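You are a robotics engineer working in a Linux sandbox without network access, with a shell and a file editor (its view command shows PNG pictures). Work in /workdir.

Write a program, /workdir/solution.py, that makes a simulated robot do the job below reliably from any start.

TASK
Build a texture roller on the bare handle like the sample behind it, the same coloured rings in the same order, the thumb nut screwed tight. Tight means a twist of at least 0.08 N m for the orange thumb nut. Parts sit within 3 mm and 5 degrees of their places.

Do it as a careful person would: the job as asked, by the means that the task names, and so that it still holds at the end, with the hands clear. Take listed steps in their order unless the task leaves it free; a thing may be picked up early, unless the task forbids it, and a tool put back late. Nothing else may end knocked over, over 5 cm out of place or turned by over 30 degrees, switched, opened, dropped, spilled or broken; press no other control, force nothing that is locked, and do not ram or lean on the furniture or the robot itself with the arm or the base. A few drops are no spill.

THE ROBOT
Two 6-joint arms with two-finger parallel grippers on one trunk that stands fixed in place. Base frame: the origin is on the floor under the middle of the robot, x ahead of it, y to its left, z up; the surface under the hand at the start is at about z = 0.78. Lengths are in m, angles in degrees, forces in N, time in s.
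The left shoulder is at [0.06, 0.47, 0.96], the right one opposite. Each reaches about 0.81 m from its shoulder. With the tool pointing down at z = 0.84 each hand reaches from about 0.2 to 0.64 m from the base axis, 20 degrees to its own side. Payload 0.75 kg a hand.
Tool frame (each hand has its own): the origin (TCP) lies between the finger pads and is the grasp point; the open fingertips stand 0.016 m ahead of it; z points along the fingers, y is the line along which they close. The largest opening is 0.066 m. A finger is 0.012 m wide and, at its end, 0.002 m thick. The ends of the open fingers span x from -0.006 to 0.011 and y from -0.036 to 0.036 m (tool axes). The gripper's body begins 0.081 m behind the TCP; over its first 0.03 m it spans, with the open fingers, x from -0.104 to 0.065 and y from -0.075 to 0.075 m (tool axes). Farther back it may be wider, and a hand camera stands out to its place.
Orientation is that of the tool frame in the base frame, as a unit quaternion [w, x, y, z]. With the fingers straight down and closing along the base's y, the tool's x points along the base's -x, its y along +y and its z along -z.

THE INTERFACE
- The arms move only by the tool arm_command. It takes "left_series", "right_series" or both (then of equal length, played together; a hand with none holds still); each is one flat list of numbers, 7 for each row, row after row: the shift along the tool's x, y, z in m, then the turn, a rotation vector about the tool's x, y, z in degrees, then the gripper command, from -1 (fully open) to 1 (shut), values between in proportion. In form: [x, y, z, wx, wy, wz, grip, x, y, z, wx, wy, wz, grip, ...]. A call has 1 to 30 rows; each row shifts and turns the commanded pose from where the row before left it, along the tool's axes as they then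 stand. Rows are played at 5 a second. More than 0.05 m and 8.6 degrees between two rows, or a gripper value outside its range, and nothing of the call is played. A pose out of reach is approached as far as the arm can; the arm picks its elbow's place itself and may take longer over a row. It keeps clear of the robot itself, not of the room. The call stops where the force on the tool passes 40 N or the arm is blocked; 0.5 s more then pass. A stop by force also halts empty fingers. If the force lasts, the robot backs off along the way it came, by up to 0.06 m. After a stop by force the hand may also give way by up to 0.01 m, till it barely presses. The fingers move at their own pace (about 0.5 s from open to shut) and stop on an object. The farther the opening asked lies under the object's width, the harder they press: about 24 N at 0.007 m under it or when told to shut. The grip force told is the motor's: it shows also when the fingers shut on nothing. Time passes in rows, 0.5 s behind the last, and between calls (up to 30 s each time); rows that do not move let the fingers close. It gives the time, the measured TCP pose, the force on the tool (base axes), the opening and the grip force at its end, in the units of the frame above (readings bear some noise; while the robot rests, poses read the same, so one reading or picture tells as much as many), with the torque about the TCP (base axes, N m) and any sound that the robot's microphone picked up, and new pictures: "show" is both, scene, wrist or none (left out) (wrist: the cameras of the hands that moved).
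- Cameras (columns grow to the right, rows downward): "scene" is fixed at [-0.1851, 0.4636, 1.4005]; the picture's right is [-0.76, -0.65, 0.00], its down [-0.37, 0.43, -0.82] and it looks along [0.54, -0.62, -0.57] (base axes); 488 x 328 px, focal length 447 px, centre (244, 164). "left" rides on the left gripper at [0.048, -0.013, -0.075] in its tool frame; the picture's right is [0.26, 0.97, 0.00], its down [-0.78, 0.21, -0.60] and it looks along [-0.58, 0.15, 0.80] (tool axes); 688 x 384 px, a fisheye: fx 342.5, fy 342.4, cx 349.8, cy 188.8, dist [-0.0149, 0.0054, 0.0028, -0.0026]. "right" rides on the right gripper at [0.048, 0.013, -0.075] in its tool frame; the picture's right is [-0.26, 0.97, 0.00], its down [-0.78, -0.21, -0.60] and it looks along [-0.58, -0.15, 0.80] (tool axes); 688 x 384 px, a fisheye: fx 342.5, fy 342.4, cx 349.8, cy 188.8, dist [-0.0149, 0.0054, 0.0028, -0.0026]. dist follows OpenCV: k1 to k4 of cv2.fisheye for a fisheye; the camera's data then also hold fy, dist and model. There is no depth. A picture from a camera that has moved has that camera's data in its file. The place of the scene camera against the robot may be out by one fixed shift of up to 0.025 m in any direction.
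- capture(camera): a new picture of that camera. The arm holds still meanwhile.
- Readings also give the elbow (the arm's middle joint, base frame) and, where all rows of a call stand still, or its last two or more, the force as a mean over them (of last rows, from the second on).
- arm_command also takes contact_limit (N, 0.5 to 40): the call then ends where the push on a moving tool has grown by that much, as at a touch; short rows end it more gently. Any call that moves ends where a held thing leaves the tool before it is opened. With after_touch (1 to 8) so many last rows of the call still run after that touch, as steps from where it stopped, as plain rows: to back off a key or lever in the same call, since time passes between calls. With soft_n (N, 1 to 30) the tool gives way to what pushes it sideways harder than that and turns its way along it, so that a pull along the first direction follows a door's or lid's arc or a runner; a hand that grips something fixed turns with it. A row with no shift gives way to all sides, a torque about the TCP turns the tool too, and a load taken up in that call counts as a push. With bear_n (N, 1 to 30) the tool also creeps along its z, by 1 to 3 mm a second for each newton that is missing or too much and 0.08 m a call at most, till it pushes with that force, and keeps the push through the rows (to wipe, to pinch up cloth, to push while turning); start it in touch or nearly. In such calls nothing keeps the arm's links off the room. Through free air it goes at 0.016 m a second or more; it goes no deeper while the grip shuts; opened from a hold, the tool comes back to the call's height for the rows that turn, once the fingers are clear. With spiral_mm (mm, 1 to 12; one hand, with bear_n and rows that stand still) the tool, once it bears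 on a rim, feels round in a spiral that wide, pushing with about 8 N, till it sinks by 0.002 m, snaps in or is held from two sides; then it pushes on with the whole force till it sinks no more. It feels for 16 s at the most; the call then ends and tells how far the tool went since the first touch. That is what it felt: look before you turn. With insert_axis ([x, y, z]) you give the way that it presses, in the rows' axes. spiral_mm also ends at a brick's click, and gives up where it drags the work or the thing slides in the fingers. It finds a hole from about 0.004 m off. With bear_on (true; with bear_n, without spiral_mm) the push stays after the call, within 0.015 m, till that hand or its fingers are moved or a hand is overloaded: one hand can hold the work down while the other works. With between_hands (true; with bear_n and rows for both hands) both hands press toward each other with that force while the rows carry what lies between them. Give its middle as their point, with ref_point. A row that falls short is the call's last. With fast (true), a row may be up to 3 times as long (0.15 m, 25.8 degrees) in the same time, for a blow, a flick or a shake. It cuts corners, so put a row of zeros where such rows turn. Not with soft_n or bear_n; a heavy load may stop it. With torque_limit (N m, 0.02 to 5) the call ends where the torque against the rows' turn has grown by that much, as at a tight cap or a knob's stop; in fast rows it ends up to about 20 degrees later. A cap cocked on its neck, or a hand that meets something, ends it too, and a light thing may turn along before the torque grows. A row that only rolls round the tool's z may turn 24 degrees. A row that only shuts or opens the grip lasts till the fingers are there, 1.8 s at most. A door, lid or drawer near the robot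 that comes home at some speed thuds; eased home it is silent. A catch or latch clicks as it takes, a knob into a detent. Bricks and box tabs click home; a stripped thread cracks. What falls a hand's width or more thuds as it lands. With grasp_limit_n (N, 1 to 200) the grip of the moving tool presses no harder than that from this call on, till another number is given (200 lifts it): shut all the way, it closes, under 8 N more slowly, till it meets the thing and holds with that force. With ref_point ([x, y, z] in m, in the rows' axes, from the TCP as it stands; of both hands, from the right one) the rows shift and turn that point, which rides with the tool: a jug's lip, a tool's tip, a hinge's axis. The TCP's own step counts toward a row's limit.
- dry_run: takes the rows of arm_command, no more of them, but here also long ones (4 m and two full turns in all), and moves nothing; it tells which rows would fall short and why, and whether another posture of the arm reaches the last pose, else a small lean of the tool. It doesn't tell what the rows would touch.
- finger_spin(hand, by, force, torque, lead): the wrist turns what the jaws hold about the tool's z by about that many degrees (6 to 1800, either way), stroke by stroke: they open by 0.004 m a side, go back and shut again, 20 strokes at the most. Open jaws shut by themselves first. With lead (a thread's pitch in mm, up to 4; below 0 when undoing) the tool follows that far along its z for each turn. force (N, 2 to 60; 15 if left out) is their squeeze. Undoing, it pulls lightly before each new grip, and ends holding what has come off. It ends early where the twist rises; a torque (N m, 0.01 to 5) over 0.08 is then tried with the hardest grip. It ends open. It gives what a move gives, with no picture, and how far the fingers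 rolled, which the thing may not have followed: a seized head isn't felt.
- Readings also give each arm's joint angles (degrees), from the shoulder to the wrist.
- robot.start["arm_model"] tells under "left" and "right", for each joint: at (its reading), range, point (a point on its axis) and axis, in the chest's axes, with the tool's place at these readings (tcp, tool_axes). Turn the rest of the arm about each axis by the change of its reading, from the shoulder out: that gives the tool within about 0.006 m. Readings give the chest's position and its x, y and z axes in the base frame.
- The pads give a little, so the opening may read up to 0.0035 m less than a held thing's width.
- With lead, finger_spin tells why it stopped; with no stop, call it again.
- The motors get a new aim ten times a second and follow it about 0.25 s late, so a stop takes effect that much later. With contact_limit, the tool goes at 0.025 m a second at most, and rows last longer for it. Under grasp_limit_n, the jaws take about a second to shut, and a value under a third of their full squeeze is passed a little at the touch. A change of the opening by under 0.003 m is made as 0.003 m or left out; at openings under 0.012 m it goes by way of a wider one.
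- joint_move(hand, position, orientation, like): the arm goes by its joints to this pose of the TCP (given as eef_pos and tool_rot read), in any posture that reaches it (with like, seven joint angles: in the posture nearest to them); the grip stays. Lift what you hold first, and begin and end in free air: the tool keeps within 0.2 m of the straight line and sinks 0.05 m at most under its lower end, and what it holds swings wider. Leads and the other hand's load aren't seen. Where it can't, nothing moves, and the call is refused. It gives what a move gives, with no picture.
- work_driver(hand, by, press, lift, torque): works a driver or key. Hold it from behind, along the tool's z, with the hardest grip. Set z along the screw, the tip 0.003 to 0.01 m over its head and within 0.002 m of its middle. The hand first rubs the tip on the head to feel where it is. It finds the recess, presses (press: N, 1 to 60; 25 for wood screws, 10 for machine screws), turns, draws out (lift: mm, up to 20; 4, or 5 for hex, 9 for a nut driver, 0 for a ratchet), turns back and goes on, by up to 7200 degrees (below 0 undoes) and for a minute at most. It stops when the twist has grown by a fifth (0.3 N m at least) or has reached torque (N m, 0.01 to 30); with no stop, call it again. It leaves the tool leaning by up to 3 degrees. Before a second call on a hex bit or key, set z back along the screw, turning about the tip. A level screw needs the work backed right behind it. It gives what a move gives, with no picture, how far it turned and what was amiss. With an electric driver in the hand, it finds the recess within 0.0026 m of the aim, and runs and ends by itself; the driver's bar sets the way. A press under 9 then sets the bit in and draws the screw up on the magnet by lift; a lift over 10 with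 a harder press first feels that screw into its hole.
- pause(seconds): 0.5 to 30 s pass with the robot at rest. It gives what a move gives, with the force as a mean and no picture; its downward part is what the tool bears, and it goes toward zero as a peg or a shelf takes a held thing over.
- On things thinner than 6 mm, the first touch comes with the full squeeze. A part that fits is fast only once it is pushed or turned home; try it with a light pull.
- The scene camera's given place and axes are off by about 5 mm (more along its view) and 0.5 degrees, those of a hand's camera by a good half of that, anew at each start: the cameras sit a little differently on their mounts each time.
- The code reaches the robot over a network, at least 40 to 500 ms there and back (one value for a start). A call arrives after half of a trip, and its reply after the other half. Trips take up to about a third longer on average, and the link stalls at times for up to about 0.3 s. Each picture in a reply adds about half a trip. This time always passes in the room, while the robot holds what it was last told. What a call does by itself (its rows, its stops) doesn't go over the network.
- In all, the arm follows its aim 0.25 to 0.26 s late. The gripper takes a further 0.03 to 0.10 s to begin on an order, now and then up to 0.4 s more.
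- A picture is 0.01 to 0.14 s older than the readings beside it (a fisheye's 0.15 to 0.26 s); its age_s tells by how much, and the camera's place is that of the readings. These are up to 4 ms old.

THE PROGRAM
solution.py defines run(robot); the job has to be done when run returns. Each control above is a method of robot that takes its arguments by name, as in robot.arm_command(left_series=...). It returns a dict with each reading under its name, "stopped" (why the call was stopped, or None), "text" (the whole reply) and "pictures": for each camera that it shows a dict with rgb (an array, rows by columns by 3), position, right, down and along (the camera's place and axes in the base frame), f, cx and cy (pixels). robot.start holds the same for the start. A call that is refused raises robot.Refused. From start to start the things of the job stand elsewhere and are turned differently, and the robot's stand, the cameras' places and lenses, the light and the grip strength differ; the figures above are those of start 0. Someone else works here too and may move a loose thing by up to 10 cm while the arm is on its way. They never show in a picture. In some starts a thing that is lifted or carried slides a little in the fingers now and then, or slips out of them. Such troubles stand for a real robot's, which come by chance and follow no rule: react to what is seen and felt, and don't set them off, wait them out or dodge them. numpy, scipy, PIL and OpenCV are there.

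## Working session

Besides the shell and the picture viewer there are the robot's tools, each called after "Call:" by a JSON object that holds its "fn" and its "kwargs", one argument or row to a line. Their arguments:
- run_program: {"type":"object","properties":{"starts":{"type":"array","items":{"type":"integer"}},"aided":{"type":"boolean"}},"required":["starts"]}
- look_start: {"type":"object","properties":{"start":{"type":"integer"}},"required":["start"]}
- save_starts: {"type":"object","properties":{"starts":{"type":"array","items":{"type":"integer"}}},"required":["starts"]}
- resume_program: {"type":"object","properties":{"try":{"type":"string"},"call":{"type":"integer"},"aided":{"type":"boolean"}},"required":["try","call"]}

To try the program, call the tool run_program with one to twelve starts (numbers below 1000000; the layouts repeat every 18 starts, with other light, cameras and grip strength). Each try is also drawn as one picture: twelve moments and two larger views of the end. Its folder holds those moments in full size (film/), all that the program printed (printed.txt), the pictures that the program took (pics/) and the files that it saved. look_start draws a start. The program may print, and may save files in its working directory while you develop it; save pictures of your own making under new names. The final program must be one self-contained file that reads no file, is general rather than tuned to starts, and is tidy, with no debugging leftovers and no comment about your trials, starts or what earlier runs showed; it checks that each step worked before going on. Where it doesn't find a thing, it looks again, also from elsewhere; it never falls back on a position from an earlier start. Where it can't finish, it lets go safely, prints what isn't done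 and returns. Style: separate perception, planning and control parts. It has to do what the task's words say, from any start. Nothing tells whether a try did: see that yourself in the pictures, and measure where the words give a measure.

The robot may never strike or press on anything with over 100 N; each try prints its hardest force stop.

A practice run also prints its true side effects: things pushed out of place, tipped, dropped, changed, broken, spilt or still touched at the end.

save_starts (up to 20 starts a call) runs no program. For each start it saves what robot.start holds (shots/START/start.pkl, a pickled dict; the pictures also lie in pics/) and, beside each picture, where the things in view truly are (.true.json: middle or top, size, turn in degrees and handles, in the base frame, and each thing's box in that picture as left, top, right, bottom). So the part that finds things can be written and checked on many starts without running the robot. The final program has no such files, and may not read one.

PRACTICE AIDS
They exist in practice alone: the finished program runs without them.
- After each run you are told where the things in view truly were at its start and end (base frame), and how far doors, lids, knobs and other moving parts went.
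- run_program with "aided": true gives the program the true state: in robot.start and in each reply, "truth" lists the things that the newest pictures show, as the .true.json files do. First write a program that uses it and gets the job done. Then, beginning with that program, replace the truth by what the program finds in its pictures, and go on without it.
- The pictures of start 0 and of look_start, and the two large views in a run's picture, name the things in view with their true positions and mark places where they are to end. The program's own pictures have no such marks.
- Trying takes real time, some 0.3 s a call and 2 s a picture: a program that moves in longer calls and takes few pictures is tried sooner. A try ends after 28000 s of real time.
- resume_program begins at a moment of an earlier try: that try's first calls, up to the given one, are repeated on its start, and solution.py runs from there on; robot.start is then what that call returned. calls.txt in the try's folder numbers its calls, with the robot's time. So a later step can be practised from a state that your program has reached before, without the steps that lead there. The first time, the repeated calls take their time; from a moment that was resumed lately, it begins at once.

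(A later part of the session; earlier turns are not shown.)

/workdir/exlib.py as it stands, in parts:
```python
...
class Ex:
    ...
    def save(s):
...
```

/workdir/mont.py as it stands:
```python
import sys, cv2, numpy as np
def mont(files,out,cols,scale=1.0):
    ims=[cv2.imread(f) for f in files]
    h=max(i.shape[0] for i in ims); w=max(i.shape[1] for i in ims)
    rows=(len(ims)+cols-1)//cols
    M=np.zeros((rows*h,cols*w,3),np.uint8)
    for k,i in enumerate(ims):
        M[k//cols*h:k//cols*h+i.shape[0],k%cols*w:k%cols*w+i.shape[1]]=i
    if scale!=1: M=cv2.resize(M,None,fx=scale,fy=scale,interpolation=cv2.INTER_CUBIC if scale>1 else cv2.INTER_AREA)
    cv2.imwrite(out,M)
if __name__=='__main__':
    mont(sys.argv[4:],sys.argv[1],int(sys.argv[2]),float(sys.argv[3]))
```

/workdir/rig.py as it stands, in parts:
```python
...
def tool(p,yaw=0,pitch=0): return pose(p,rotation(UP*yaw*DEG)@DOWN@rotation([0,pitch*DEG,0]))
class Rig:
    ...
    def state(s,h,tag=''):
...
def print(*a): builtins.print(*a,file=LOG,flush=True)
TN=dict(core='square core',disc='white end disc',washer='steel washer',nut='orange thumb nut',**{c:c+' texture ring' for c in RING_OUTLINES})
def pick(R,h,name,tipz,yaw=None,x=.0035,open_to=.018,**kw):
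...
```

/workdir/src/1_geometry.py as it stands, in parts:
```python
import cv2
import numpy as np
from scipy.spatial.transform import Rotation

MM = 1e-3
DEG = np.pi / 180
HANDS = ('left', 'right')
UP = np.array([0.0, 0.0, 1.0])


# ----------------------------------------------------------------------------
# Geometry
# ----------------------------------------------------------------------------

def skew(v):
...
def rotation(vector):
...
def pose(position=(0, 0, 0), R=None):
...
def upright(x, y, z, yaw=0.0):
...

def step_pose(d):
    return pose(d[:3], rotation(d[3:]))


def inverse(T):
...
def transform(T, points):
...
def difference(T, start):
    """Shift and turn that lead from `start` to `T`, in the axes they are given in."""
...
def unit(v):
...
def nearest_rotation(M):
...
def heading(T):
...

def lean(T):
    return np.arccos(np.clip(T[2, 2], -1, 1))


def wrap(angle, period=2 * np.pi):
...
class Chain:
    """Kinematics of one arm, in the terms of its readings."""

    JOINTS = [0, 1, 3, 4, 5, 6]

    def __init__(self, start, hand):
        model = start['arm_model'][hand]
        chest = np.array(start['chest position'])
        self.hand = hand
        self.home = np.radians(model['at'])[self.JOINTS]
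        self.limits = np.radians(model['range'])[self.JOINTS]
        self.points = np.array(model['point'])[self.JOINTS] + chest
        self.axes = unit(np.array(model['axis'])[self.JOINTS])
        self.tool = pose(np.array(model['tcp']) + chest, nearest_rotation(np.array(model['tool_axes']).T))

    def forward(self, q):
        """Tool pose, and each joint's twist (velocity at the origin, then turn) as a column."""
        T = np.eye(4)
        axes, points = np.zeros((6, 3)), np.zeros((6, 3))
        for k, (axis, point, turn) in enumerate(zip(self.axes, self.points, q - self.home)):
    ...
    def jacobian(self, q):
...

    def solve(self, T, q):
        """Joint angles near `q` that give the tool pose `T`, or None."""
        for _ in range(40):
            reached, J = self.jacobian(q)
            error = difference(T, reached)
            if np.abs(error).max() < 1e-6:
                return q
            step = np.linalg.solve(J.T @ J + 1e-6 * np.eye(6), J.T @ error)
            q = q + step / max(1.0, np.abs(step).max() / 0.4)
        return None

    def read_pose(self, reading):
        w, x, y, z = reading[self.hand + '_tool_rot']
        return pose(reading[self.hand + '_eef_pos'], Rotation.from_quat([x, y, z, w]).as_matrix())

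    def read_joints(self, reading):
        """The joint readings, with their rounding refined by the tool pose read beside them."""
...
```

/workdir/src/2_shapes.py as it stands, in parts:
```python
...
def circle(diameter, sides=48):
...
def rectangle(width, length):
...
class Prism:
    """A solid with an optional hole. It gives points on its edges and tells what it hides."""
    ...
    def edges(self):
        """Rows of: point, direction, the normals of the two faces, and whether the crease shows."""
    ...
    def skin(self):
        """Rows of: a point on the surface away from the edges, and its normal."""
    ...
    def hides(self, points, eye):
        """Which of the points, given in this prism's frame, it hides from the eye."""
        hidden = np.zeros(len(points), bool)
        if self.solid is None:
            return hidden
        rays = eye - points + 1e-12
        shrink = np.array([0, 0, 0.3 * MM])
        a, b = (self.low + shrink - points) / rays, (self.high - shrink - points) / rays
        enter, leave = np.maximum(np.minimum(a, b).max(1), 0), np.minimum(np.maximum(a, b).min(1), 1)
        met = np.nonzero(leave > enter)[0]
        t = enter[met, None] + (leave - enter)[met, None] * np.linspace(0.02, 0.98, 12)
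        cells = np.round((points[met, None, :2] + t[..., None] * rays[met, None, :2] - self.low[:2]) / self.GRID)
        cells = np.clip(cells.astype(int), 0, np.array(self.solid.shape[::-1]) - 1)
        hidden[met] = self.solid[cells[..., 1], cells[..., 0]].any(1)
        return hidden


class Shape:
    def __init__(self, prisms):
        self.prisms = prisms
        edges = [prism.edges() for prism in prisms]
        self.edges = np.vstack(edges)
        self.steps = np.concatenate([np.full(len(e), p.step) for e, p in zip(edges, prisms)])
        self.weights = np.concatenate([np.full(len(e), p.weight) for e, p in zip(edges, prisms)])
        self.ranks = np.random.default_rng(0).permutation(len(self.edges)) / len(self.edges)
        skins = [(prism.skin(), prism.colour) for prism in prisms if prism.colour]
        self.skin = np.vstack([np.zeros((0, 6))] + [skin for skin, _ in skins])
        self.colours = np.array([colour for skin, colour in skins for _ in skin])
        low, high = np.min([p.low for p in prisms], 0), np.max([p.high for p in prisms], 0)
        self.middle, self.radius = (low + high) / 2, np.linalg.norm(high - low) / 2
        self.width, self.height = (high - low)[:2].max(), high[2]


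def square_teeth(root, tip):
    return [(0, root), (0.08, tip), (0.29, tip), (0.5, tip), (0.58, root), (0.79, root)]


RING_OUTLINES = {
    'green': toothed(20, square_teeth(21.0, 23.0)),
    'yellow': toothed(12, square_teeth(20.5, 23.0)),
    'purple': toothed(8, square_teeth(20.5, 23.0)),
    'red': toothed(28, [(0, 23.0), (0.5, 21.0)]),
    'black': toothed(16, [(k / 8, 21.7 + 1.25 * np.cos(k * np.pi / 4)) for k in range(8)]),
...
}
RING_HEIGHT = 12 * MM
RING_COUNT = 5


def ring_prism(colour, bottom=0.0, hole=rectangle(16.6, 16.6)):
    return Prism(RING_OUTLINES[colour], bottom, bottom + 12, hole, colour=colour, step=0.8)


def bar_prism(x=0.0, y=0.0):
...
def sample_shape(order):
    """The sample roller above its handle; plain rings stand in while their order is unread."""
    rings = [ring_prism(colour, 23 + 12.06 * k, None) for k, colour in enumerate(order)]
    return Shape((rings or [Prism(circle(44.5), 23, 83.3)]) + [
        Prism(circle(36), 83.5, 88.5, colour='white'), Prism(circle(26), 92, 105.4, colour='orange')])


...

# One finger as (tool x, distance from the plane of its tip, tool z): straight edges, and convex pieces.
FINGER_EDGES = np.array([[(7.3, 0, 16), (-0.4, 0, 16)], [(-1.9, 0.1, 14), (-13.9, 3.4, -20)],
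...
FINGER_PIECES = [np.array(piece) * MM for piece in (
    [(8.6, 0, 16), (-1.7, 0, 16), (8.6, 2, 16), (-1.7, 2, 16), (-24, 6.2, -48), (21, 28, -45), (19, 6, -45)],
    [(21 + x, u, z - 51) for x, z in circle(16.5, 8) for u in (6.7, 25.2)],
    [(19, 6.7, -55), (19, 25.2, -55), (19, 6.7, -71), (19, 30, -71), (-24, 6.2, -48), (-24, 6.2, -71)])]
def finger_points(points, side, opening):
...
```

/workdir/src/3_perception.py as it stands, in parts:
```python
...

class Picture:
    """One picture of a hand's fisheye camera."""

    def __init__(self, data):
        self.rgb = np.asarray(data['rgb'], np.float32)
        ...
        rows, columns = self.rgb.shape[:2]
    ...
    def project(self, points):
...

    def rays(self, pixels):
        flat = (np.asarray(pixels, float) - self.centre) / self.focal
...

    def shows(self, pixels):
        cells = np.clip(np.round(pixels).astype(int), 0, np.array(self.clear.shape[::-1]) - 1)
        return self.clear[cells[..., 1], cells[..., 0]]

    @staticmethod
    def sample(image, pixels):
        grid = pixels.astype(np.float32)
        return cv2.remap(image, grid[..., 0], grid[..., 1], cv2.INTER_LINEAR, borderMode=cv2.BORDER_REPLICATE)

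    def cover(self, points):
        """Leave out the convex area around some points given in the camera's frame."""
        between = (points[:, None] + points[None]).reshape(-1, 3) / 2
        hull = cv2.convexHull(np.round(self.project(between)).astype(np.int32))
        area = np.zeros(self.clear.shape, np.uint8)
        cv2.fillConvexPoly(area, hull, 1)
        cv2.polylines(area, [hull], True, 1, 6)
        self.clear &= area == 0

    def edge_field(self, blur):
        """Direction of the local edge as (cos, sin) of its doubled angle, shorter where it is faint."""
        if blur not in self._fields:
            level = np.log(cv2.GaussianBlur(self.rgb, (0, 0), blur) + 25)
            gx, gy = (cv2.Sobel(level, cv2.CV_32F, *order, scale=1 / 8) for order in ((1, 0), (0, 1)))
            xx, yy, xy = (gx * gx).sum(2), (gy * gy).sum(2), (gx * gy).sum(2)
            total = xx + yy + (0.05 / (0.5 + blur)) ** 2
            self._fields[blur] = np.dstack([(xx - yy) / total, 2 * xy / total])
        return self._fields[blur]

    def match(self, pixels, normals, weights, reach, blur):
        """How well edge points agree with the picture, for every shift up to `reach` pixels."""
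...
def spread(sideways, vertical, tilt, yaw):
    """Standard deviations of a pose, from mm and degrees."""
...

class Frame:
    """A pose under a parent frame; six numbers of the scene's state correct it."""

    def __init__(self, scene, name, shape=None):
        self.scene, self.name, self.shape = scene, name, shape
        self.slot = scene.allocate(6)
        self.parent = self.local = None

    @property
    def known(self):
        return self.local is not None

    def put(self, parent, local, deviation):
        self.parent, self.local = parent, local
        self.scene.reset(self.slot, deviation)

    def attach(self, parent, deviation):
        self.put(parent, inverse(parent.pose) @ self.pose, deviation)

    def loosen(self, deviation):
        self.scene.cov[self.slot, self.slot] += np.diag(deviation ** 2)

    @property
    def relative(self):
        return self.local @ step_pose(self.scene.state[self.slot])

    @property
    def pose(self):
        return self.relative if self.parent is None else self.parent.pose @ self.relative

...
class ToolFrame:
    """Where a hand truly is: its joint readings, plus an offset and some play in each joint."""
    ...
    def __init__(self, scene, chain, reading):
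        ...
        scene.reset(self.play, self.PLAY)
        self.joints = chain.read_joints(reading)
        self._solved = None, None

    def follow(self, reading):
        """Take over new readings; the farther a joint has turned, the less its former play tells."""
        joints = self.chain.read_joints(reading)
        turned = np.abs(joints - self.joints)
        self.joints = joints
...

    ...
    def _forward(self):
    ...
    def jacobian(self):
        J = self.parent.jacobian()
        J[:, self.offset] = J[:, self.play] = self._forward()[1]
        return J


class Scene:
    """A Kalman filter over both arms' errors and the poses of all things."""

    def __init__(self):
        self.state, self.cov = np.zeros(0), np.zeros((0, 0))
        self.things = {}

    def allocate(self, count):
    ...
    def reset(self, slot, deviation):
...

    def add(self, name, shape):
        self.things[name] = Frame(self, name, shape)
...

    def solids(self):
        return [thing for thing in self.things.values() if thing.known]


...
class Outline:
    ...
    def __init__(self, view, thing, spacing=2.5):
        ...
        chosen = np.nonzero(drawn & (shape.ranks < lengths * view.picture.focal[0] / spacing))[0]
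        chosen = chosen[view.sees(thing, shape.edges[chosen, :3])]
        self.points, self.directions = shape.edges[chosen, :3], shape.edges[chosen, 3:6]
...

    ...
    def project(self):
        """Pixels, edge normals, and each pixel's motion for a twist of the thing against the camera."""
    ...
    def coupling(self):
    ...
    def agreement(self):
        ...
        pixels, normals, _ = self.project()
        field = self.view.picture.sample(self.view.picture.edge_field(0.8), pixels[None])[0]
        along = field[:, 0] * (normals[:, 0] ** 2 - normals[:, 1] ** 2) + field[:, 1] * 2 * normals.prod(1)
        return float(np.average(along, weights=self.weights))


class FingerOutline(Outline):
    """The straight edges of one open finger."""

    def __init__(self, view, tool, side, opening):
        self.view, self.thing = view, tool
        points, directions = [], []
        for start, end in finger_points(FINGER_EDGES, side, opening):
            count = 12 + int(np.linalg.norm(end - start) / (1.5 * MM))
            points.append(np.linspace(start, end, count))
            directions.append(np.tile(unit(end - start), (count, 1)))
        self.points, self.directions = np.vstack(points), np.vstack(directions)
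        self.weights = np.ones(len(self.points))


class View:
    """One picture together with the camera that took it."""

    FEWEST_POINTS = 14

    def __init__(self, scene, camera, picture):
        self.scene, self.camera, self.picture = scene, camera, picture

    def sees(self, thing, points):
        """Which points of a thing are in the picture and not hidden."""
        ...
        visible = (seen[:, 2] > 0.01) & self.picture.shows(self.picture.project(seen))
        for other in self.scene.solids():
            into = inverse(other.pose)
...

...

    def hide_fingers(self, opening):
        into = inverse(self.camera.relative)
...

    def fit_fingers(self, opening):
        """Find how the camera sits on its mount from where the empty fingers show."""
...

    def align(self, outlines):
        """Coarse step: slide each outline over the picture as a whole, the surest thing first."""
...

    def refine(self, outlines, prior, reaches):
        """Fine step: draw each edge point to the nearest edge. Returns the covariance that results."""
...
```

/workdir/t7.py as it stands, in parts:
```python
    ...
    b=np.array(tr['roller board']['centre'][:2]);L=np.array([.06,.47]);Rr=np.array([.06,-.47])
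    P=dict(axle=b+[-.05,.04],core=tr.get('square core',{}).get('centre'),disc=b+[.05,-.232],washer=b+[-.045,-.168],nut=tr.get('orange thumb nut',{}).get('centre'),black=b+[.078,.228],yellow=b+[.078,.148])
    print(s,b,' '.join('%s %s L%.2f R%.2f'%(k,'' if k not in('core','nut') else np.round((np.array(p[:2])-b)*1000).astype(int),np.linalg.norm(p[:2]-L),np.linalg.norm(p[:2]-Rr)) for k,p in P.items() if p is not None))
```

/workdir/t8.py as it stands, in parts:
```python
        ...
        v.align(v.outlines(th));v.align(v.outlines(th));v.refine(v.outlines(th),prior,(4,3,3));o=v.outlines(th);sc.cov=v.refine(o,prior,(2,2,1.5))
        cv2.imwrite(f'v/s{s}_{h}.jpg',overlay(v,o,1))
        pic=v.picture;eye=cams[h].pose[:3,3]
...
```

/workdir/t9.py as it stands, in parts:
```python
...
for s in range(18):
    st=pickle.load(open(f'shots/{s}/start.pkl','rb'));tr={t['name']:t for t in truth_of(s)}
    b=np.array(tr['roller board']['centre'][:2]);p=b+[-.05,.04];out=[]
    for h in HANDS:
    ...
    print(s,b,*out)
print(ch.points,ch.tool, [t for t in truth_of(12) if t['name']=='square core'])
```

```bash
cd /workdir; cp -r src src_old; python - <<'EOF'
import re
p='src/1_geometry.py';s=open(p).read()
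s=s.replace('''import cv2
import numpy as np
''','''"""Builds a texture roller like the sample: core, five rings, end disc, washer and thumb nut.

Perception fits models of the fixture and the parts to the wrist pictures, and learns each
arm's joint errors on the way. Planning chooses hands, grasps, hand-over spots and routes.
Control moves the arms by their readings. The job strings the steps together and checks each.
"""
from functools import cached_property
from itertools import product
from typing import NamedTuple

import cv2
import numpy as np
''')
s=s.replace('''UP = np.array([0.0, 0.0, 1.0])
''','''UP = np.array([0.0, 0.0, 1.0])
DOWNWARD = np.diag([-1.0, 1.0, -1.0])


class Trouble(Exception):
    """A step did not work."""
''')
s=s.replace('''def step_pose(d):''','''def hand_pose(position, yaw=0.0, pitch=0.0):
    """The tool pointing down, turned about the vertical, then pitched about its closing line."""
    return pose(position, rotation(UP * yaw) @ DOWNWARD @ rotation((0, pitch, 0)))


def raised(T, height):
    return pose(T[:3, 3] + UP * height, T[:3, :3])


def step_pose(d):''')
s=s.replace('''def lean(T):
    return np.arccos(np.clip(T[2, 2], -1, 1))
''','''def lean(T):
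    """Angle between the vertical and the z axis of a pose, whichever way that points."""
    return np.arccos(min(abs(T[2, 2]), 1.0))
''')
s=s.replace('''    JOINTS = [0, 1, 3, 4, 5, 6]
''','''    JOINTS = [0, 1, 3, 4, 5, 6]
    LEAST_BEND = 16 * DEG
''')
s=s.replace('''np.array(model['tool_axes']).T))
''','''np.array(model['tool_axes']).T))
        self.shoulder, elbow, wrist = self.points[[1, 2, 4]]
        self.wrist = transform(inverse(self.tool), wrist)
        self.span = (np.linalg.norm(elbow - self.shoulder) + np.linalg.norm(wrist - elbow)) * np.cos(self.LEAST_BEND / 2)
        self.roll_sense = np.sign(self.axes[5] @ self.tool[:3, 2])
''')
a=s.index('    def solve(self, T, q):');b=s.index('    def read_pose')
s=s[:a]+'''    def reaches(self, T):
        return np.linalg.norm(transform(T, self.wrist) - self.shoulder) < self.span

    def solve(self, T):
        """Joint angles that give the tool pose `T` with the elbow up, or None."""
        if not self.reaches(T):
            return None
        x, y, _ = transform(T, self.wrist) - self.shoulder
        q = np.array([np.arctan2(y, x) * self.axes[0, 2], 0.5, 1.0, 0.0, 1.5, 0.0])
        q[5] = self.roll_sense * heading(inverse(self.forward(q)[0]) @ T)
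        for _ in range(40):
            reached, J = self.jacobian(q)
            error = difference(T, reached)
            if np.abs(error).max() < 1e-5:
                return wrap(q)
            step = np.linalg.solve(J.T @ J + 1e-6 * np.eye(6), J.T @ error)
            q = q + step / max(1.0, np.abs(step).max() / 0.4)
        return None

'''+s[b:]
open(p,'w').write(s)

p='src/2_shapes.py';s=open(p).read()
s=s.replace('''        hidden[met] = self.solid[cells[..., 1], cells[..., 0]].any(1)
        return hidden
''','''        hidden[met] = self.solid[cells[..., 1], cells[..., 0]].any(1)
        return hidden

    def distance(self, points):
        """How near the nearest of the points comes to the box or cylinder around this prism."""
        offsets, half = np.abs(points - (self.low + self.high) / 2), (self.high - self.low) / 2
        if len(self.outline) > 24:
            offsets = np.c_[np.hypot(offsets[:, 0], offsets[:, 1]), np.zeros(len(points)), offsets[:, 2]]
        return np.linalg.norm(np.maximum(offsets - half, 0), axis=1).min()
''')
s=s.replace('''        self.width, self.height = (high - low)[:2].max(), high[2]
''','''        self.width, self.height = (high - low)[:2].max(), high[2]
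        self.points = self.edges[self.ranks * len(self.edges) < 120, :3]

    def rested(self, R):
        """The pose in which it rests, turned by `R`, on the plane z = 0 with its middle over the origin."""
        x, y, _ = R @ self.middle
        return pose((-x, -y, -(self.edges[:, :3] @ R[2]).min()), R)
''')
s=s.replace('''RING_HEIGHT = 12 * MM
RING_COUNT = 5


def ring_prism(colour, bottom=0.0, hole=rectangle(16.6, 16.6)):
    return Prism(RING_OUTLINES[colour], bottom, bottom + 12, hole, colour=colour, step=0.8)
''','''RING_SEATS = 22.9 + 12.06 * np.arange(5)
BOARD_SIZE, BOARD_THICKNESS = (240, 540), 9
AXLE_SPOT, SAMPLE_SPOT, LABEL_SPOT, LABEL_SIZE = (-50, 40), (78, 40), (41.9, -45.3), (26.3, 90.4)
PEDESTALS, PEDESTAL_HEIGHT = {(50, -232): 20, (-45, -168): 14}, 8
AXLE_TOP, NUT_HOME, TABLE_HEIGHT = 102 * MM, 91.5 * MM, 0.78


def ring_shapes(colour):
    """A ring as it looks with either face up."""
    outline = RING_OUTLINES[colour]
    return [Shape([Prism(face, 0, 12, rectangle(16.6, 16.6), colour=colour, step=0.8)])
            for face in (outline, outline[::-1] * [1, -1])]
''')
a=s.index('    rings = [ring_prism(');b=s.index('# One finger as')
s=s[:a]+'''    rings = [Prism(RING_OUTLINES[colour], seat, seat + 12, step=0.8) for colour, seat in zip(order, RING_SEATS)]
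    return Shape((rings or [Prism(circle(44.5), 23, 83.3)]) + [
        Prism(circle(36), 83.5, 88.5), Prism(circle(26), 92, 105.4, colour='orange')])


def handle_shape():
    return Shape([bar_prism(), Prism(circle(14), 13.2, 18.3), Prism(circle(8), 18.3, 92, weight=0.5),
                  Prism(circle(5.9), 92, 101, step=0.6)])


def label_shape():
    return Shape([Prism(rectangle(*LABEL_SIZE), 0, 0.3, at=LABEL_SPOT)])


def board_shape():
    cleats = []
    for x, y in (AXLE_SPOT, SAMPLE_SPOT):
        cleats += [(rectangle(7.5, 16), (x + side, y + along)) for side in (-18, 18) for along in (-30, -129)]
        cleats += [(rectangle(16, 8), (x, y + along)) for along in (18.9, -154.4)]
    prisms = [Prism(outline, 0, 9.6, at=at, step=1.5, weight=0.5) for outline, at in cleats]
    prisms += [Prism(circle(width), 0, PEDESTAL_HEIGHT, at=at, weight=0.1) for at, width in PEDESTALS.items()]
    return Shape(prisms + [bar_prism(*SAMPLE_SPOT), Prism(rectangle(*BOARD_SIZE), -0.1, 0, step=4, weight=0.3)])


def floor_height(points):
    """Height of the board or the table under points of the board's frame."""
    on_board = (np.abs(points[..., :2]) < np.array(BOARD_SIZE) / 2 * MM).all(-1)
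    return np.where(on_board, 0.0, -BOARD_THICKNESS * MM)


class Kind(NamedTuple):
    """What is known of a kind of loose part."""
    shapes: list
    colour: str       # None for bare steel, which mirrors what is around it
    square: bool      # whether it has a square hole or shaft, so that its yaw matters
    lying: float      # angle of its axis from the vertical when it has toppled, or None
    width: float      # between the fingers
    waist: float      # height of the place where it is gripped
    bite: float       # how far the fingertips go beyond that place
    let_go: float     # height on the axle from which it slides home by itself


KINDS = {colour: Kind(ring_shapes(colour), colour, True, 90 * DEG, 46 * MM, 6 * MM, 2.5 * MM, 75 * MM)
         for colour in RING_OUTLINES}
KINDS.update(
    core=Kind([Shape([Prism(circle(36), 0, 4.1, rectangle(8.6, 8.6), colour='white'),
                      Prism(rectangle(16, 16), 4.1, 61.2, colour='white'),
                      Prism(rectangle(12, 12), 61.2, 65, rectangle(8.6, 8.6), walls=False)])],
              'white', True, 100 * DEG, 16 * MM, 48 * MM, 3 * MM, 95 * MM),
    disc=Kind([Shape([Prism(circle(36), 0, 4.9, circle(8.2), colour='white', step=0.8)])],
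              'white', False, None, 36 * MM, 2.5 * MM, 3.5 * MM, 95 * MM),
    washer=Kind([Shape([Prism(circle(19.6), 0, 3, circle(8.6), step=0.6)])],
                None, False, None, 19.6 * MM, 1.5 * MM, 3.5 * MM, 95 * MM),
    nut=Kind([Shape([Prism(circle(26), 0, 13.6, colour='orange', step=0.8)])],
             'orange', False, 90 * DEG, 26 * MM, 6.8 * MM, 3 * MM, 99 * MM))

# The middle of the fingertips' edges in the tool frame.
FINGERTIP = np.array([3.5, 0, 16]) * MM
'''+s[b:]
s+='''

def gripper_points(opening):
    """Points on the fingers, and points on the body, the camera and the wrist, in the tool frame."""
    tips, roots = FINGER_PIECES[0][:4], FINGER_PIECES[0][4:]
    finger = [tip + share * (root - tip) for tip, root, share in product(tips, roots, (0, 0.08, 0.17, 0.3, 0.5, 0.75))]
    finger = np.vstack([finger] + FINGER_PIECES[1:])
    body = list(product(np.linspace(-104, 65, 10), np.linspace(-75, 75, 9), (-81, -111)))
    body += product((30, 55, 80), (-30, 0, 30), (-60, -95))
    body += [(x, y, z) for (x, y), z in product(circle(110, 12), (-150, -190, -230))]
    return np.vstack([finger_points(finger, side, opening) for side in (-1, 1)]), np.array(body) * MM
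'''
open(p,'w').write(s)
EOF
```

```text
(no output)
```

```bash
cd /workdir; python - <<'EOF'
p='src/3_perception.py';s=open(p).read()
s=s.replace('''class Picture:
    """One picture of a hand's fisheye camera."""
''','''COLOURS = {'wood': (210, 163, 104), 'white': (235, 228, 212), 'orange': (232, 123, 36), 'black': (44, 39, 33),
           'red': (190, 52, 34), 'yellow': (205, 162, 20), 'green': (62, 125, 60), 'blue': (48, 57, 122),
           'purple': (117, 67, 126)}


def tint_and_level(rgb):
    """Hue and saturation as a point of the plane, and the logarithm of the brightness."""
    hsv = cv2.cvtColor(np.asarray(rgb, np.float32), cv2.COLOR_RGB2HSV)
    return hsv[..., 1] * np.exp(1j * DEG * hsv[..., 0]), np.log(hsv[..., 2] + 5)


def peaks(scores, least, spacing, count):
    """The cells of the highest scores, no two of them near each other in the last two axes."""
    scores, found = scores.copy(), []
    while len(found) < count and scores.max() > least:
        found.append(np.unravel_index(scores.argmax(), scores.shape))
        row, column = found[-1][-2:]
        scores[..., max(row - spacing, 0):row + spacing, max(column - spacing, 0):column + spacing] = 0
    return found


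def stands_out(plan, inside, around):
    """How much fuller a plan is under one mask than under another, for every place of the masks."""
    kernel = inside / inside.sum() - 0.7 * around / around.sum()
    return cv2.filter2D(plan, -1, kernel.astype(np.float32), borderType=cv2.BORDER_CONSTANT)


class Picture:
    """One picture of a hand's fisheye camera."""
''')
s=s.replace('''    def shows(self, pixels):
        cells = np.clip(np.round(pixels).astype(int), 0, np.array(self.clear.shape[::-1]) - 1)
        return self.clear[cells[..., 1], cells[..., 0]]
''','''    @staticmethod
    def read(image, pixels):
        cells = np.clip(np.round(pixels).astype(int), 0, np.array(image.shape[::-1]) - 1)
        return image[cells[..., 1], cells[..., 0]]

    def shows(self, pixels):
        return self.read(self.clear, pixels)

    @cached_property
    def colours(self):
        """For each pixel the number of the nearest of COLOURS, after balancing the picture on its wood."""
        tint, level = tint_and_level(self.soft)
        tints, levels = (values[0] for values in tint_and_level([list(COLOURS.values())]))
        wood = self.clear & (np.abs(tint - tints[0]) < 0.17) & (level > np.log(60))
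        if wood.sum() > 2000:
            tint, level = tint_and_level(self.soft * (COLOURS['wood'] / np.median(self.soft[wood], 0)))
        too_far = np.maximum(np.abs(level[..., None] - levels + 0.2) - 0.65, 0)
        return (np.abs(tint[..., None] - tints) ** 2 + (0.6 * too_far) ** 2).argmin(-1)

    def has_colour(self, pixels, colour):
        """Which pixels have a colour; None stands for any but that of wood."""
        found = self.read(self.colours, pixels)
        return found > 0 if colour is None else found == list(COLOURS).index(colour)
''')
a=s.index('    def rays(self, pixels):');b=s.index('    @staticmethod\n    def read(')
s=s[:a]+s[b:]
a=s.index('class Frame:');b=s.index('    @property\n    def relative')
s=s[:a]+'''class Frame:
    """A pose under a parent frame; six numbers of the scene's state correct it."""

    def __init__(self, scene, name, shape=None):
        self.scene, self.name, self.shape = scene, name, shape
        self.slot = scene.allocate(6)
        self.parent = self.local = None

    @property
    def known(self):
        return self.local is not None

    def put(self, parent, local, deviation):
        self.parent, self.local = parent, local
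        self.scene.reset(self.slot, np.full(6, 1e-6))
        self.loosen(deviation)

    def loosen(self, deviation):
        """Allow for a movement with these standard deviations along the parent's axes."""
        axes = np.kron(np.eye(2), self.local[:3, :3])
        self.scene.cov[self.slot, self.slot] += axes.T @ np.diag(deviation ** 2) @ axes

    def forget(self):
        self.parent = self.local = None

    def within(self, other):
        return inverse(other.pose) @ self.pose

'''+s[b:]
s=s.replace('''        self.joints = chain.read_joints(reading)
        self._solved = None, None
''','''        self.joints = chain.read_joints(reading)
        self._solved = None, None
        self.follow(reading)
''')
s=s.replace('''        joints = self.chain.read_joints(reading)
        turned =''','''        hand = self.chain.hand
        self.read_pose, self.opening = self.chain.read_pose(reading), reading[hand + '_grip_width']
        self.twist = -self.read_pose[:3, 2] @ reading[hand + '_moment']
        joints = self.chain.read_joints(reading)
        turned =''')
s=s.replace('''        J[:, self.offset] = J[:, self.play] = self._forward()[1]
        return J
''','''        J[:, self.offset] = J[:, self.play] = self._forward()[1]
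        return J

    def reaches(self, T):
        return self.chain.reaches(inverse(self.parent.pose) @ T)

    def posture(self, T):
        """The joint readings at which the tool is truly at `T`, or None."""
        q = self.chain.solve(inverse(self.parent.pose) @ T)
        return None if q is None else q - self.error
''')
a=s.index('    def add(self, name, shape):');b=s.index('    def solids(self)')
s=s[:a]+'''    def save(self):
        return self.state.copy(), self.cov.copy()

    def restore(self, saved):
        self.state, self.cov = (array.copy() for array in saved)

    def add(self, thing):
        self.things.append(thing)
        return thing

'''+s[b:]
s=s.replace("self.things = {}","self.things = []").replace("for thing in self.things.values() if thing.known]\n","for thing in self.things if thing.known]\n")
s=s.replace('''        field = self.view.picture.sample(self.view.picture.edge_field(0.8), pixels[None])[0]
        along = field[:, 0] * (normals[:, 0] ** 2 - normals[:, 1] ** 2) + field[:, 1] * 2 * normals.prod(1)
        return float(np.average(along, weights=self.weights))
''','''        field = self.view.picture.sample(self.view.picture.edge_field(0.8), pixels[None])[0]
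        along = field[:, 0] * (normals[:, 0] ** 2 - normals[:, 1] ** 2) + field[:, 1] * 2 * normals.prod(1)
        return float(np.average(along, weights=self.weights))

    def play(self, cov):
        """How the outline as a whole moves with the state, and the covariance of its place in pixels."""
        H = self.project()[2].mean(0) @ self.coupling()
        return H, H @ cov @ H.T + 2.0 * np.eye(2)

    def slide(self, play, limit=90):
        """The shift in pixels at which it fits best: how far the fit exceeds chance, the shift, its covariance."""
        picture = self.view.picture
        pixels, normals, _ = self.project()
        inside = np.nonzero(picture.shows(pixels))[0]
        if len(inside) < View.FEWEST_POINTS:
            return -1.0, None, None
        reach = int(min(3 + 3.5 * np.sqrt(np.linalg.eigvalsh(play)[1]), limit))
        some = inside[::1 + len(inside) // 200]
        scores, shifts = picture.match(pixels[some], normals[some], self.weights[some], reach, 1.2 if reach < 25 else 2.0)
        merit = scores - 0.01 * np.einsum('...i,ij,...j', shifts, np.linalg.inv(play), shifts)
        best = np.unravel_index(merit.argmax(), merit.shape)
        rivals = shifts[merit > merit[best] - 0.05] - shifts[best]
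        chance = 0.22 + 1.0 / np.sqrt(self.weights[inside].sum())
        return merit[best] - chance, shifts[best], rivals.T @ rivals / len(rivals) * 2 + np.eye(2)
''')
a=s.index('    def sees(self, thing, points):');b=s.index('        for other in self.scene.solids():')
s=s[:a]+'''    def pixels(self, world):
        return self.picture.project(transform(inverse(self.camera.pose), world))

    def sees(self, world):
        """Which points of the world are in the picture and not hidden."""
        camera = self.camera.pose
        visible = ((world - camera[:3, 3]) @ camera[:3, 2] > 0.01) & self.picture.shows(self.pixels(world))
'''+s[b:]
s=s.replace("chosen[view.sees(thing, shape.edges[chosen, :3])]","chosen[view.sees(transform(thing.pose, shape.edges[chosen, :3]))]")
s=s.replace('''    def hide_fingers(self, opening):''','''    def agreement(self, things):
        outlines = self.outlines(things)
        weights = [outline.weights.sum() for outline in outlines]
        return np.average([outline.agreement() for outline in outlines], weights=weights) if outlines else 0.0

    def colour_share(self, thing):
        """The share of a thing's visible surface that has its colour; None if too little of it shows."""
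        T, shape = thing.pose, thing.shape
        world = transform(T, shape.skin[:, :3])
        facing = (unit(self.camera.pose[:3, 3] - world) * (shape.skin[:, 3:] @ T[:3, :3].T)).sum(1) > 0.25
        seen = np.nonzero(facing & self.sees(world))[0]
        if len(seen) < 4:
            return None
        return np.mean([self.picture.has_colour(self.pixels(world[k]), shape.colours[k]) for k in seen])

    def plan_of(self, colour, world):
        """For a grid of points of the world: 1 where the picture shows the colour there, else 0."""
        plan = self.picture.has_colour(self.pixels(world), colour)
        plan[plan] = self.sees(world[plan])
        return plan.astype(np.float32)

    def hide_fingers(self, opening):''')
a=s.index('    def align(self, outlines):');b=s.index('    def refine(self')
s=s[:a]+'''    def fit(self, things, limit=90, reaches=(4, 3, 3)):
        """Correct the scene so that the outlines of the things lie on the picture's edges."""
        prior = self.scene.state.copy()
        self.align(self.outlines(things), limit)
        if np.abs(self.scene.state - prior).max() > 0.02:
            self.align(self.outlines(things), limit)
        self.refine(self.outlines(things), prior, reaches)
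        self.scene.cov = self.refine(self.outlines(things), prior, (2, 2, 1.5))

    def align(self, outlines, limit=90):
        """Coarse step: slide each outline over the picture as a whole, the surest thing first."""
        scene = self.scene
        cov = scene.cov.copy()
        waiting = list(outlines)
        while waiting:
            outline, H, play = max(((outline, *outline.play(cov)) for outline in waiting),
                                   key=lambda each: min(each[0].weights.sum(), 120) / np.trace(each[2]) ** 0.25)
            waiting.remove(outline)
            merit, shift, noise = outline.slide(play, limit)
            if merit > 0:
                gain = cov @ H.T @ np.linalg.inv(H @ cov @ H.T + noise)
                scene.state += gain @ shift
                cov -= gain @ H @ cov

'''+s[b:]
open(p,'w').write(s)
EOF
cat > src/4_finding.py <<'EOF'


# ----------------------------------------------------------------------------
# Perception: finding things and keeping track of them
# ----------------------------------------------------------------------------

class Guess(NamedTuple):
    shape: Shape
    parent: object
    local: np.ndarray
    deviation: np.ndarray


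class Part(Frame):
    """A loose part. Its parent is the board while it lies about, a tool while it is held, else the handle."""

    def __init__(self, scene, name):
        self.kind = KINDS[name]
        super().__init__(scene, name, self.kind.shapes[0])
        self.seat = None
        self.last_place = None

    def adopt(self, guess):
        self.shape = guess.shape
        self.put(guess.parent, guess.local, guess.deviation)

    def turned(self, parent, local, deviation):
        """Guesses at a pose: with either face up and at every yaw, where that shows."""
        yaws = np.arange(-45, 45, 7.5) * DEG if self.kind.square else [0.0]
        return [Guess(shape, parent, local @ upright(0, 0, 0, yaw), deviation)
                for shape, yaw in product(self.kind.shapes, yaws)]


class Eyes:
    """Keeps the scene up to date from the readings and from the cameras of both hands."""

    CELL = 3 * MM
    IN_HAND = np.r_[np.array([2.0, 1.0, 2.0]) * MM, np.array([1.5, 3.0, 3.0]) * DEG]

    def __init__(self, robot):
        self.robot = robot
        self.scene = scene = Scene()
        self.tools, self.cameras, self.unfitted = {}, {}, set(HANDS)
        for hand in HANDS:
            tool = self.tools[hand] = ToolFrame(scene, Chain(robot.start, hand), robot.start)
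            data = robot.start['pictures'][hand]
            camera = pose(data['position'], nearest_rotation(np.c_[data['right'], data['down'], data['along']]))
            self.cameras[hand] = Frame(scene, 'camera')
            self.cameras[hand].put(tool, inverse(tool.read_pose) @ camera, spread(2, 4, 0.3, 0.3))
        self.board = scene.add(Frame(scene, 'board', board_shape()))
        self.label = scene.add(Frame(scene, 'label', label_shape()))
        self.sample = scene.add(Frame(scene, 'sample', sample_shape([])))
        self.handle = scene.add(Frame(scene, 'handle', handle_shape()))
        self.parts = {name: scene.add(Part(scene, name)) for name in KINDS}

    def follow(self, reading):
        for tool in self.tools.values():
            tool.follow(reading)

    def view(self, hand, reply=None):
        """A new picture of a hand's camera, or the one that came with a reply."""
        reply = reply or self.robot.capture(camera=hand)
        view = View(self.scene, self.cameras[hand], Picture(reply['pictures'][hand]))
        opening = self.tools[hand].opening
        if hand in self.unfitted and opening > 60 * MM and view.fit_fingers(opening):
            self.unfitted.remove(hand)
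        view.hide_fingers(opening)
        return view

    def look(self, hand, without=None):
        """Take a picture and fit the scene to it; parts that are not where they lay are forgotten."""
        view, saved = self.view(hand), self.scene.save()
        while True:
            things = [thing for thing in self.scene.solids() if thing is not without]
            view.fit(things)
            if view.agreement(things) < 0.25:
                self.scene.restore(saved)
                return view
            shares = {thing: view.colour_share(thing) for thing in things if self.lies_about(thing)}
            gone = [part for part, share in shares.items() if share is not None and share < 0.25]
            if not gone:
                return view
            self.scene.restore(saved)
            for part in gone:
                self.lose(part)

    def lies_about(self, thing):
        return isinstance(thing, Part) and thing.parent is self.board

    def lose(self, part):
        if part.known:
            part.last_place = part.within(self.board)[:3, 3]
        part.forget()

    def level_handle(self):
        """The handle stands flat again, somewhere within its cleats."""
        T = self.handle.relative
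        self.handle.put(self.board, upright(T[0, 3], T[1, 3], 0, heading(T)), spread(0.8, 0.2, 0.15, 0.4))

    # The fixture

    def find_fixture(self, view):
        """Find the board by its white label, and check it by the sample and the handle beside that."""
        scene, fixture = self.scene, [self.board, self.label, self.sample, self.handle]
        saved = scene.save()
        for place in self.label_places(view):
            self.board.put(None, place @ upright(*np.multiply(LABEL_SPOT, -MM), 0), spread(40, 8, 0.1, 8))
            self.label.put(self.board, np.eye(4), spread(0.05, 0.05, 0.01, 0.01))
            self.sample.put(self.board, upright(*np.multiply(SAMPLE_SPOT, MM), 0), spread(0.7, 0.2, 0.2, 1))
            self.handle.put(self.board, upright(*np.multiply(AXLE_SPOT, MM), 0), spread(0.7, 0.2, 0.2, 0.4))
            view.fit([self.label], 10, (8, 6, 5, 4, 3))
            if view.agreement([self.label]) > 0.65:
                view.fit(fixture)
                if min(view.agreement([thing]) for thing in fixture) > 0.33:
                    return True
            scene.restore(saved)
        for thing in fixture:
            thing.forget()
        return False

    def label_places(self, view):
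        x, y = np.meshgrid(np.arange(0.15, 0.8, self.CELL), np.arange(-0.5, 0.5, self.CELL), indexing='ij')
        world = np.dstack([x, y, np.full_like(x, TABLE_HEIGHT + BOARD_THICKNESS * MM)])
        plan = view.plan_of('white', world)
        cells = np.moveaxis(np.mgrid[-22:23, -22:23], 0, -1) * self.CELL / MM
        yaws, scores = np.arange(-90, 90, 5) * DEG, []
        for yaw in yaws:
            outside = (np.abs(cells @ rotation(UP * yaw)[:2, :2]) - np.array(LABEL_SIZE) / 2).max(-1)
            scores.append(stands_out(plan, outside < 0, (outside > 2) & (outside < 12)))
        return [upright(*world[row, column], yaws[k] + flip)
                for k, row, column in peaks(np.array(scores), 0.35, 10, 4) for flip in (0, np.pi)]

    def read_rings(self, view, axle):
        """The colours of the rings on the sample or the handle, bottom first; None if any is in doubt."""
        eye = view.camera.within(axle)[:3, 3]
        angles = np.arctan2(eye[1], eye[0]) + np.linspace(-0.8, 0.8, 15)
        order = []
        for seat in RING_SEATS:
            wall = [(23.3 * np.cos(a), 23.3 * np.sin(a), seat + z) for a, z in product(angles, (4.5, 6.5, 8.5))]
            world = transform(axle.pose, np.array(wall) * MM)
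            pixels = view.pixels(world[view.sees(world)])
            votes = {colour: view.picture.has_colour(pixels, colour).sum() for colour in RING_OUTLINES}
            order.append(max(votes, key=votes.get))
            if votes[order[-1]] < max(12, 0.5 * len(pixels), 0.7 * sum(votes.values())):
                return None
        return order if len(set(order)) == len(order) else None

    # Loose parts

    def find(self, view, part):
        """Search the whole picture for a part."""
        self.lose(part)
        places = self.likely_places(view, part)
        on_axle = self.on_axle(part)
        return (self.choose(view, part, [self.standing(part, place, 4) for place in places] + on_axle)
                or self.choose(view, part, [self.toppled(part, place, 8) for place in places])
                or self.choose(view, part, [self.standing(part, place, 4, propped=True) for place in places]))

    def watch(self, hand, part):
        """Take a picture and measure a part anew. Returns whether it is still near where it was."""
        view = self.look(hand, without=part)
        before, parent, local = part.pose, part.parent, part.relative
        if parent is self.handle:
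            nearby = [part.turned(parent, upright(0, 0, local[2, 3], heading(local)), spread(0.4, 1, 0.7, 3))]
        elif parent is not self.board:
            nearby = self.in_hand(part)
        elif lean(local) < 45 * DEG:
            nearby = [self.standing(part, local[:3, 3], 2, heading(local))]
        else:
            nearby = [[Guess(part.shape, parent, local, spread(2, 0.5, 1, 3))]]
        found = self.choose(view, part, nearby) or self.find(view, part)
        return found and part.parent is parent and np.linalg.norm(part.pose[:3, 3] - before[:3, 3]) < 20 * MM

    def choose(self, view, part, groups):
        """Fit the most promising guesses of each group, and keep the best that the picture bears out."""
        scene, best = self.scene, None
        self.lose(part)
        saved = scene.save()
        for guesses in groups:
            ratings = [self.rate(view, part, guess) for guess in guesses]
            for index in np.argsort(ratings)[::-1][:2]:
                if ratings[index] > -0.12:
                    part.adopt(guesses[index])
                    view.fit([part])
                    belief = self.belief(view, part)
                    if belief > (best[0] + 0.02 if best else 0):
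                        best = belief, guesses[index], scene.save()
                    scene.restore(saved)
        part.forget()
        if best:
            part.adopt(best[1])
            scene.restore(best[2])
        return part.known

    def rate(self, view, part, guess):
        part.adopt(guess)
        outlines = view.outlines([part])
        return outlines[0].slide(outlines[0].play(self.scene.cov)[1], 45)[0] if outlines else -1.0

    @staticmethod
    def belief(view, part):
        """Above zero if the picture bears out a part's pose; the higher, the better."""
        outlines = view.outlines([part])
        if not outlines:
            return -1.0
        agreement = outlines[0].agreement() - 0.8 / np.sqrt(outlines[0].weights.sum())
        share = view.colour_share(part)
        if share is None:
            return agreement - 0.35
        return agreement - 0.25 - max(0.0, 0.6 - share)

    def likely_places(self, view, part):
        """Places on the board or the table where a patch of the part's colour and size shows."""
        x, y = np.meshgrid(np.arange(-0.19, 0.19, self.CELL), np.arange(-0.56, 0.34, self.CELL), indexing='ij')
        places = np.dstack([x, y, floor_height(np.dstack([x, y]))])
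        plan = view.plan_of(part.kind.colour, transform(self.board.pose, places + UP * min(part.shape.height, 7 * MM)))
        radii = np.hypot(*np.mgrid[-14:15, -14:15]) * self.CELL / (part.shape.width / 2)
        scores = stands_out(plan, radii < 1, (radii > 1.1) & (radii < 1.7))
        return [places[cell] for cell in peaks(scores, 0.22, 8, 5)]

    def standing(self, part, place, error, yaw=0.0, propped=False):
        """Guesses of a part that stands near a place, on its pedestal if there is one."""
        x, y, z = place[0], place[1], floor_height(place)
        for spot in np.array(list(PEDESTALS)) * MM:
            if np.linalg.norm(place[:2] - spot) < 9 * MM:
                z = PEDESTAL_HEIGHT * MM
        if propped:
            return part.turned(self.board, upright(x, y, z + 5 * MM, yaw), spread(error, 4, 12, 4))
        return part.turned(self.board, upright(x, y, z, yaw), spread(error, 0.5, 0.5, 4))

    def toppled(self, part, place, error):
        """Guesses of a part that lies on its side near a place."""
        if part.kind.lying is None:
            return []
        rest = part.shape.rested(rotation((0, part.kind.lying, 0)))
        return [Guess(part.shape, self.board, upright(*place, yaw) @ rest, spread(error, 1, 2, 6))
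                for yaw in np.arange(0, 360, 10) * DEG]

    def on_axle(self, part):
        """Guesses of a part that is home on the axle, or has stuck on the way."""
        if part.seat is None:
            return []
        return [[guess for height in np.arange(part.seat, AXLE_TOP + 2 * MM, 3 * MM)
                 for guess in part.turned(self.handle, upright(0, 0, height), spread(0.7, 1.5, 2, 4))]]

    def in_hand(self, part):
        """Guesses of a held part: as it was, turned about its axis, or swung between the fingers."""
        tool, local = part.parent, part.relative
        swung = [Guess(part.shape, tool, pose(FINGERTIP, rotation((0, angle, 0))) @ pose(-FINGERTIP) @ local, 2 * self.IN_HAND)
                 for angle in np.array([-45, -30, -20, -10, 0, 10, 20, 30, 45]) * DEG]
        return [part.turned(tool, local, self.IN_HAND), swung]
EOF
cat > dev.py <<'EOF'
import glob,pickle,time,json
for f in sorted(glob.glob("/workdir/src/[1-9]_*.py")): exec(compile(open(f).read(),f,"exec"))
np.set_printoptions(linewidth=200,suppress=True,precision=2)
def overlay(view,things=None,scale=2,gamma=.7):
    im=cv2.resize(((view.picture.rgb[...,::-1]/255)**gamma*255).astype(np.uint8),None,fx=scale,fy=scale,interpolation=cv2.INTER_CUBIC)
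    for o in view.outlines(things or view.scene.solids()):
        px=o.project()[0]
        for u,v in (px+.5)*scale-.5: cv2.circle(im,(int(u*8),int(v*8)),int(4*scale),(255,255,0),-1,cv2.LINE_AA,3)
        cv2.putText(im,'%s %.2f'%(getattr(o.thing,'name',''),o.agreement()),tuple(int(x) for x in px.mean(0)*scale),0,.5,(255,0,255),1,cv2.LINE_AA)
    return im
def colourmap(pic):
    pal=np.array(list(COLOURS.values()),np.uint8)[:,::-1];return (pal[pic.colours]*(.4+.6*pic.clear[...,None])).astype(np.uint8)
def truth_of(s):
    tr={}
    for f in glob.glob(f'/workdir/shots/{s}/pics/*.true.json'):
        j=json.load(open(f))
        for t in (j if isinstance(j,list) else j.get('things',j)): tr[t['name']]=t
    return tr
TN=dict(core='square core',disc='white end disc',washer='steel washer',nut='orange thumb nut',**{c:c+' texture ring' for c in RING_OUTLINES})
ORDER=['blue','yellow','red','green','black']
EOF
cat > t10.py <<'EOF'
from dev import *
import sys
class Rb: pass
for s in (map(int,sys.argv[1:]) if sys.argv[1:] else range(18)):
    rb=Rb();rb.start=st=pickle.load(open(f'shots/{s}/start.pkl','rb'));tr=truth_of(s);b=np.array(tr['roller board']['centre'][:2])
    for h in HANDS:
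        t0=time.time();E=Eyes(rb);v=E.view(h,st);ok=E.find_fixture(v)
        cv2.imwrite(f'v/c{s}_{h}.png',colourmap(v.picture))
        if not ok: print(s,h,'no fixture',len(E.label_places(v)),round(time.time()-t0,1));cv2.imwrite(f'v/s{s}_{h}.jpg',overlay(v,scale=1));continue
        out=[]
        for n in ['core','nut','disc','washer',*RING_OUTLINES]:
            p=E.parts[n]
            if E.find(v,p):
                c=transform(p.relative,p.shape.middle);t=tr.get(TN[n])
                out.append('%s %.0f/%.0f(%.2f)'%(n,np.linalg.norm(c[:2]-(t['centre'][:2]-b))*1000,wrap(heading(p.relative)-np.radians(t['yaw']+90),np.pi/2)/DEG*p.kind.square,E.belief(v,p)) if t else n+'?')
        print(s,h,(E.board.pose[:2,3]-b)*1000,''.join(c[:2] for c in E.read_rings(v,E.sample) or ['--']),*out,round(time.time()-t0,1))
        cv2.imwrite(f'v/s{s}_{h}.jpg',overlay(v,scale=1))
EOF
export OMP_NUM_THREADS=1; time python t10.py
```

```text
0 left [13.54 13.26] blyeregrbl core 211/-16(0.14) disc 215/-0(0.02) washer 325/-0(0.03) green 1/-0(0.17) yellow 0/17(0.19) purple 1/1(0.33) red 1/-0(0.22) black 1/-0(0.36) blue 1/0(0.47) 3.0
0 right no fixture 8 0.6
1 left no fixture 8 0.5
1 right no fixture 8 0.8
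2 left no fixture 8 0.6
2 right no fixture 8 0.6
3 left no fixture 8 0.7
3 right no fixture 8 0.6
4 left [-9.34 -8.56] blyeregrbl core 274/-9(0.07) nut 2/0(0.47) disc 161/0(0.25) green 1/9(0.12) yellow 0/17(0.16) purple 1/-0(0.32) red 1/12(0.21) black 1/-0(0.28) 3.0
4 right no fixture 8 0.5
5 left no fixture 0 0.4
5 right no fixture 8 0.6
6 left [-16.97 -13.49] -- core 80/-13(0.09) disc 216/-0(0.04) washer 323/0(0.11) green 0/-7(0.18) yellow 1/-13(0.23) purple 0/1(0.36) red 0/1(0.22) blue 1/0(0.48) 2.4
6 right no fixture 8 0.5
7 left no fixture 8 0.6
7 right no fixture 8 0.6
8 left no fixture 8 0.5
8 right no fixture 8 0.5
9 left no fixture 8 0.6
9 right no fixture 8 0.7
10 left no fixture 8 0.6
10 right [ 3.13 -0.04] blyeregrbl core 0/2(0.48) nut 1/-0(0.42) disc 5/0(0.59) yellow 1/-11(0.22) purple 1/-19(0.13) black 2/-25(0.31) 1.7
11 left [ 9.97 -3.99] blyeregrbl core 0/-0(0.46) nut 1/-0(0.42) disc 153/0(0.46) washer 322/0(0.08) green 0/-8(0.13) yellow 1/17(0.19) purple 0/0(0.32) red 0/-0(0.16) black 0/-44(0.24) 2.2
11 right no fixture 8 0.5
12 left no fixture 8 0.7
12 right no fixture 8 0.6
13 left [7.95 9.4 ] blyeregrbl core 1/-1(0.47) nut 531/-0(0.01) disc 188/-0(0.45) washer 316/-0(0.03) green 0/0(0.14) yellow 0/16(0.16) purple 0/0(0.36) red 0/0(0.22) 2.5
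13 right no fixture 8 0.6
14 left no fixture 8 0.8
14 right no fixture 8 0.5
15 left no fixture 8 0.6
15 right no fixture 8 0.6
16 left [3.75 3.7 ] -- core 182/1(0.18) nut 1/-0(0.29) disc 217/-0(0.07) washer 323/0(0.11) green 0/0(0.19) yellow 1/17(0.23) purple 1/0(0.35) red 1/0(0.22) blue 1/-0(0.48) 3.0
16 right no fixture 8 0.6
17 left no fixture 8 0.6
17 right no fixture 8 0.6
real	0m35.920s
user	0m35.600s
sys	0m0.248s
```

```bash
cd /workdir; python mont.py v/m.jpg 2 1.15 v/s0_left.jpg v/c0_left.png v/s4_left.jpg v/c4_left.png v/s13_left.jpg v/c13_left.png v/s17_right.jpg v/c17_right.png
```

```text
(no output)
```

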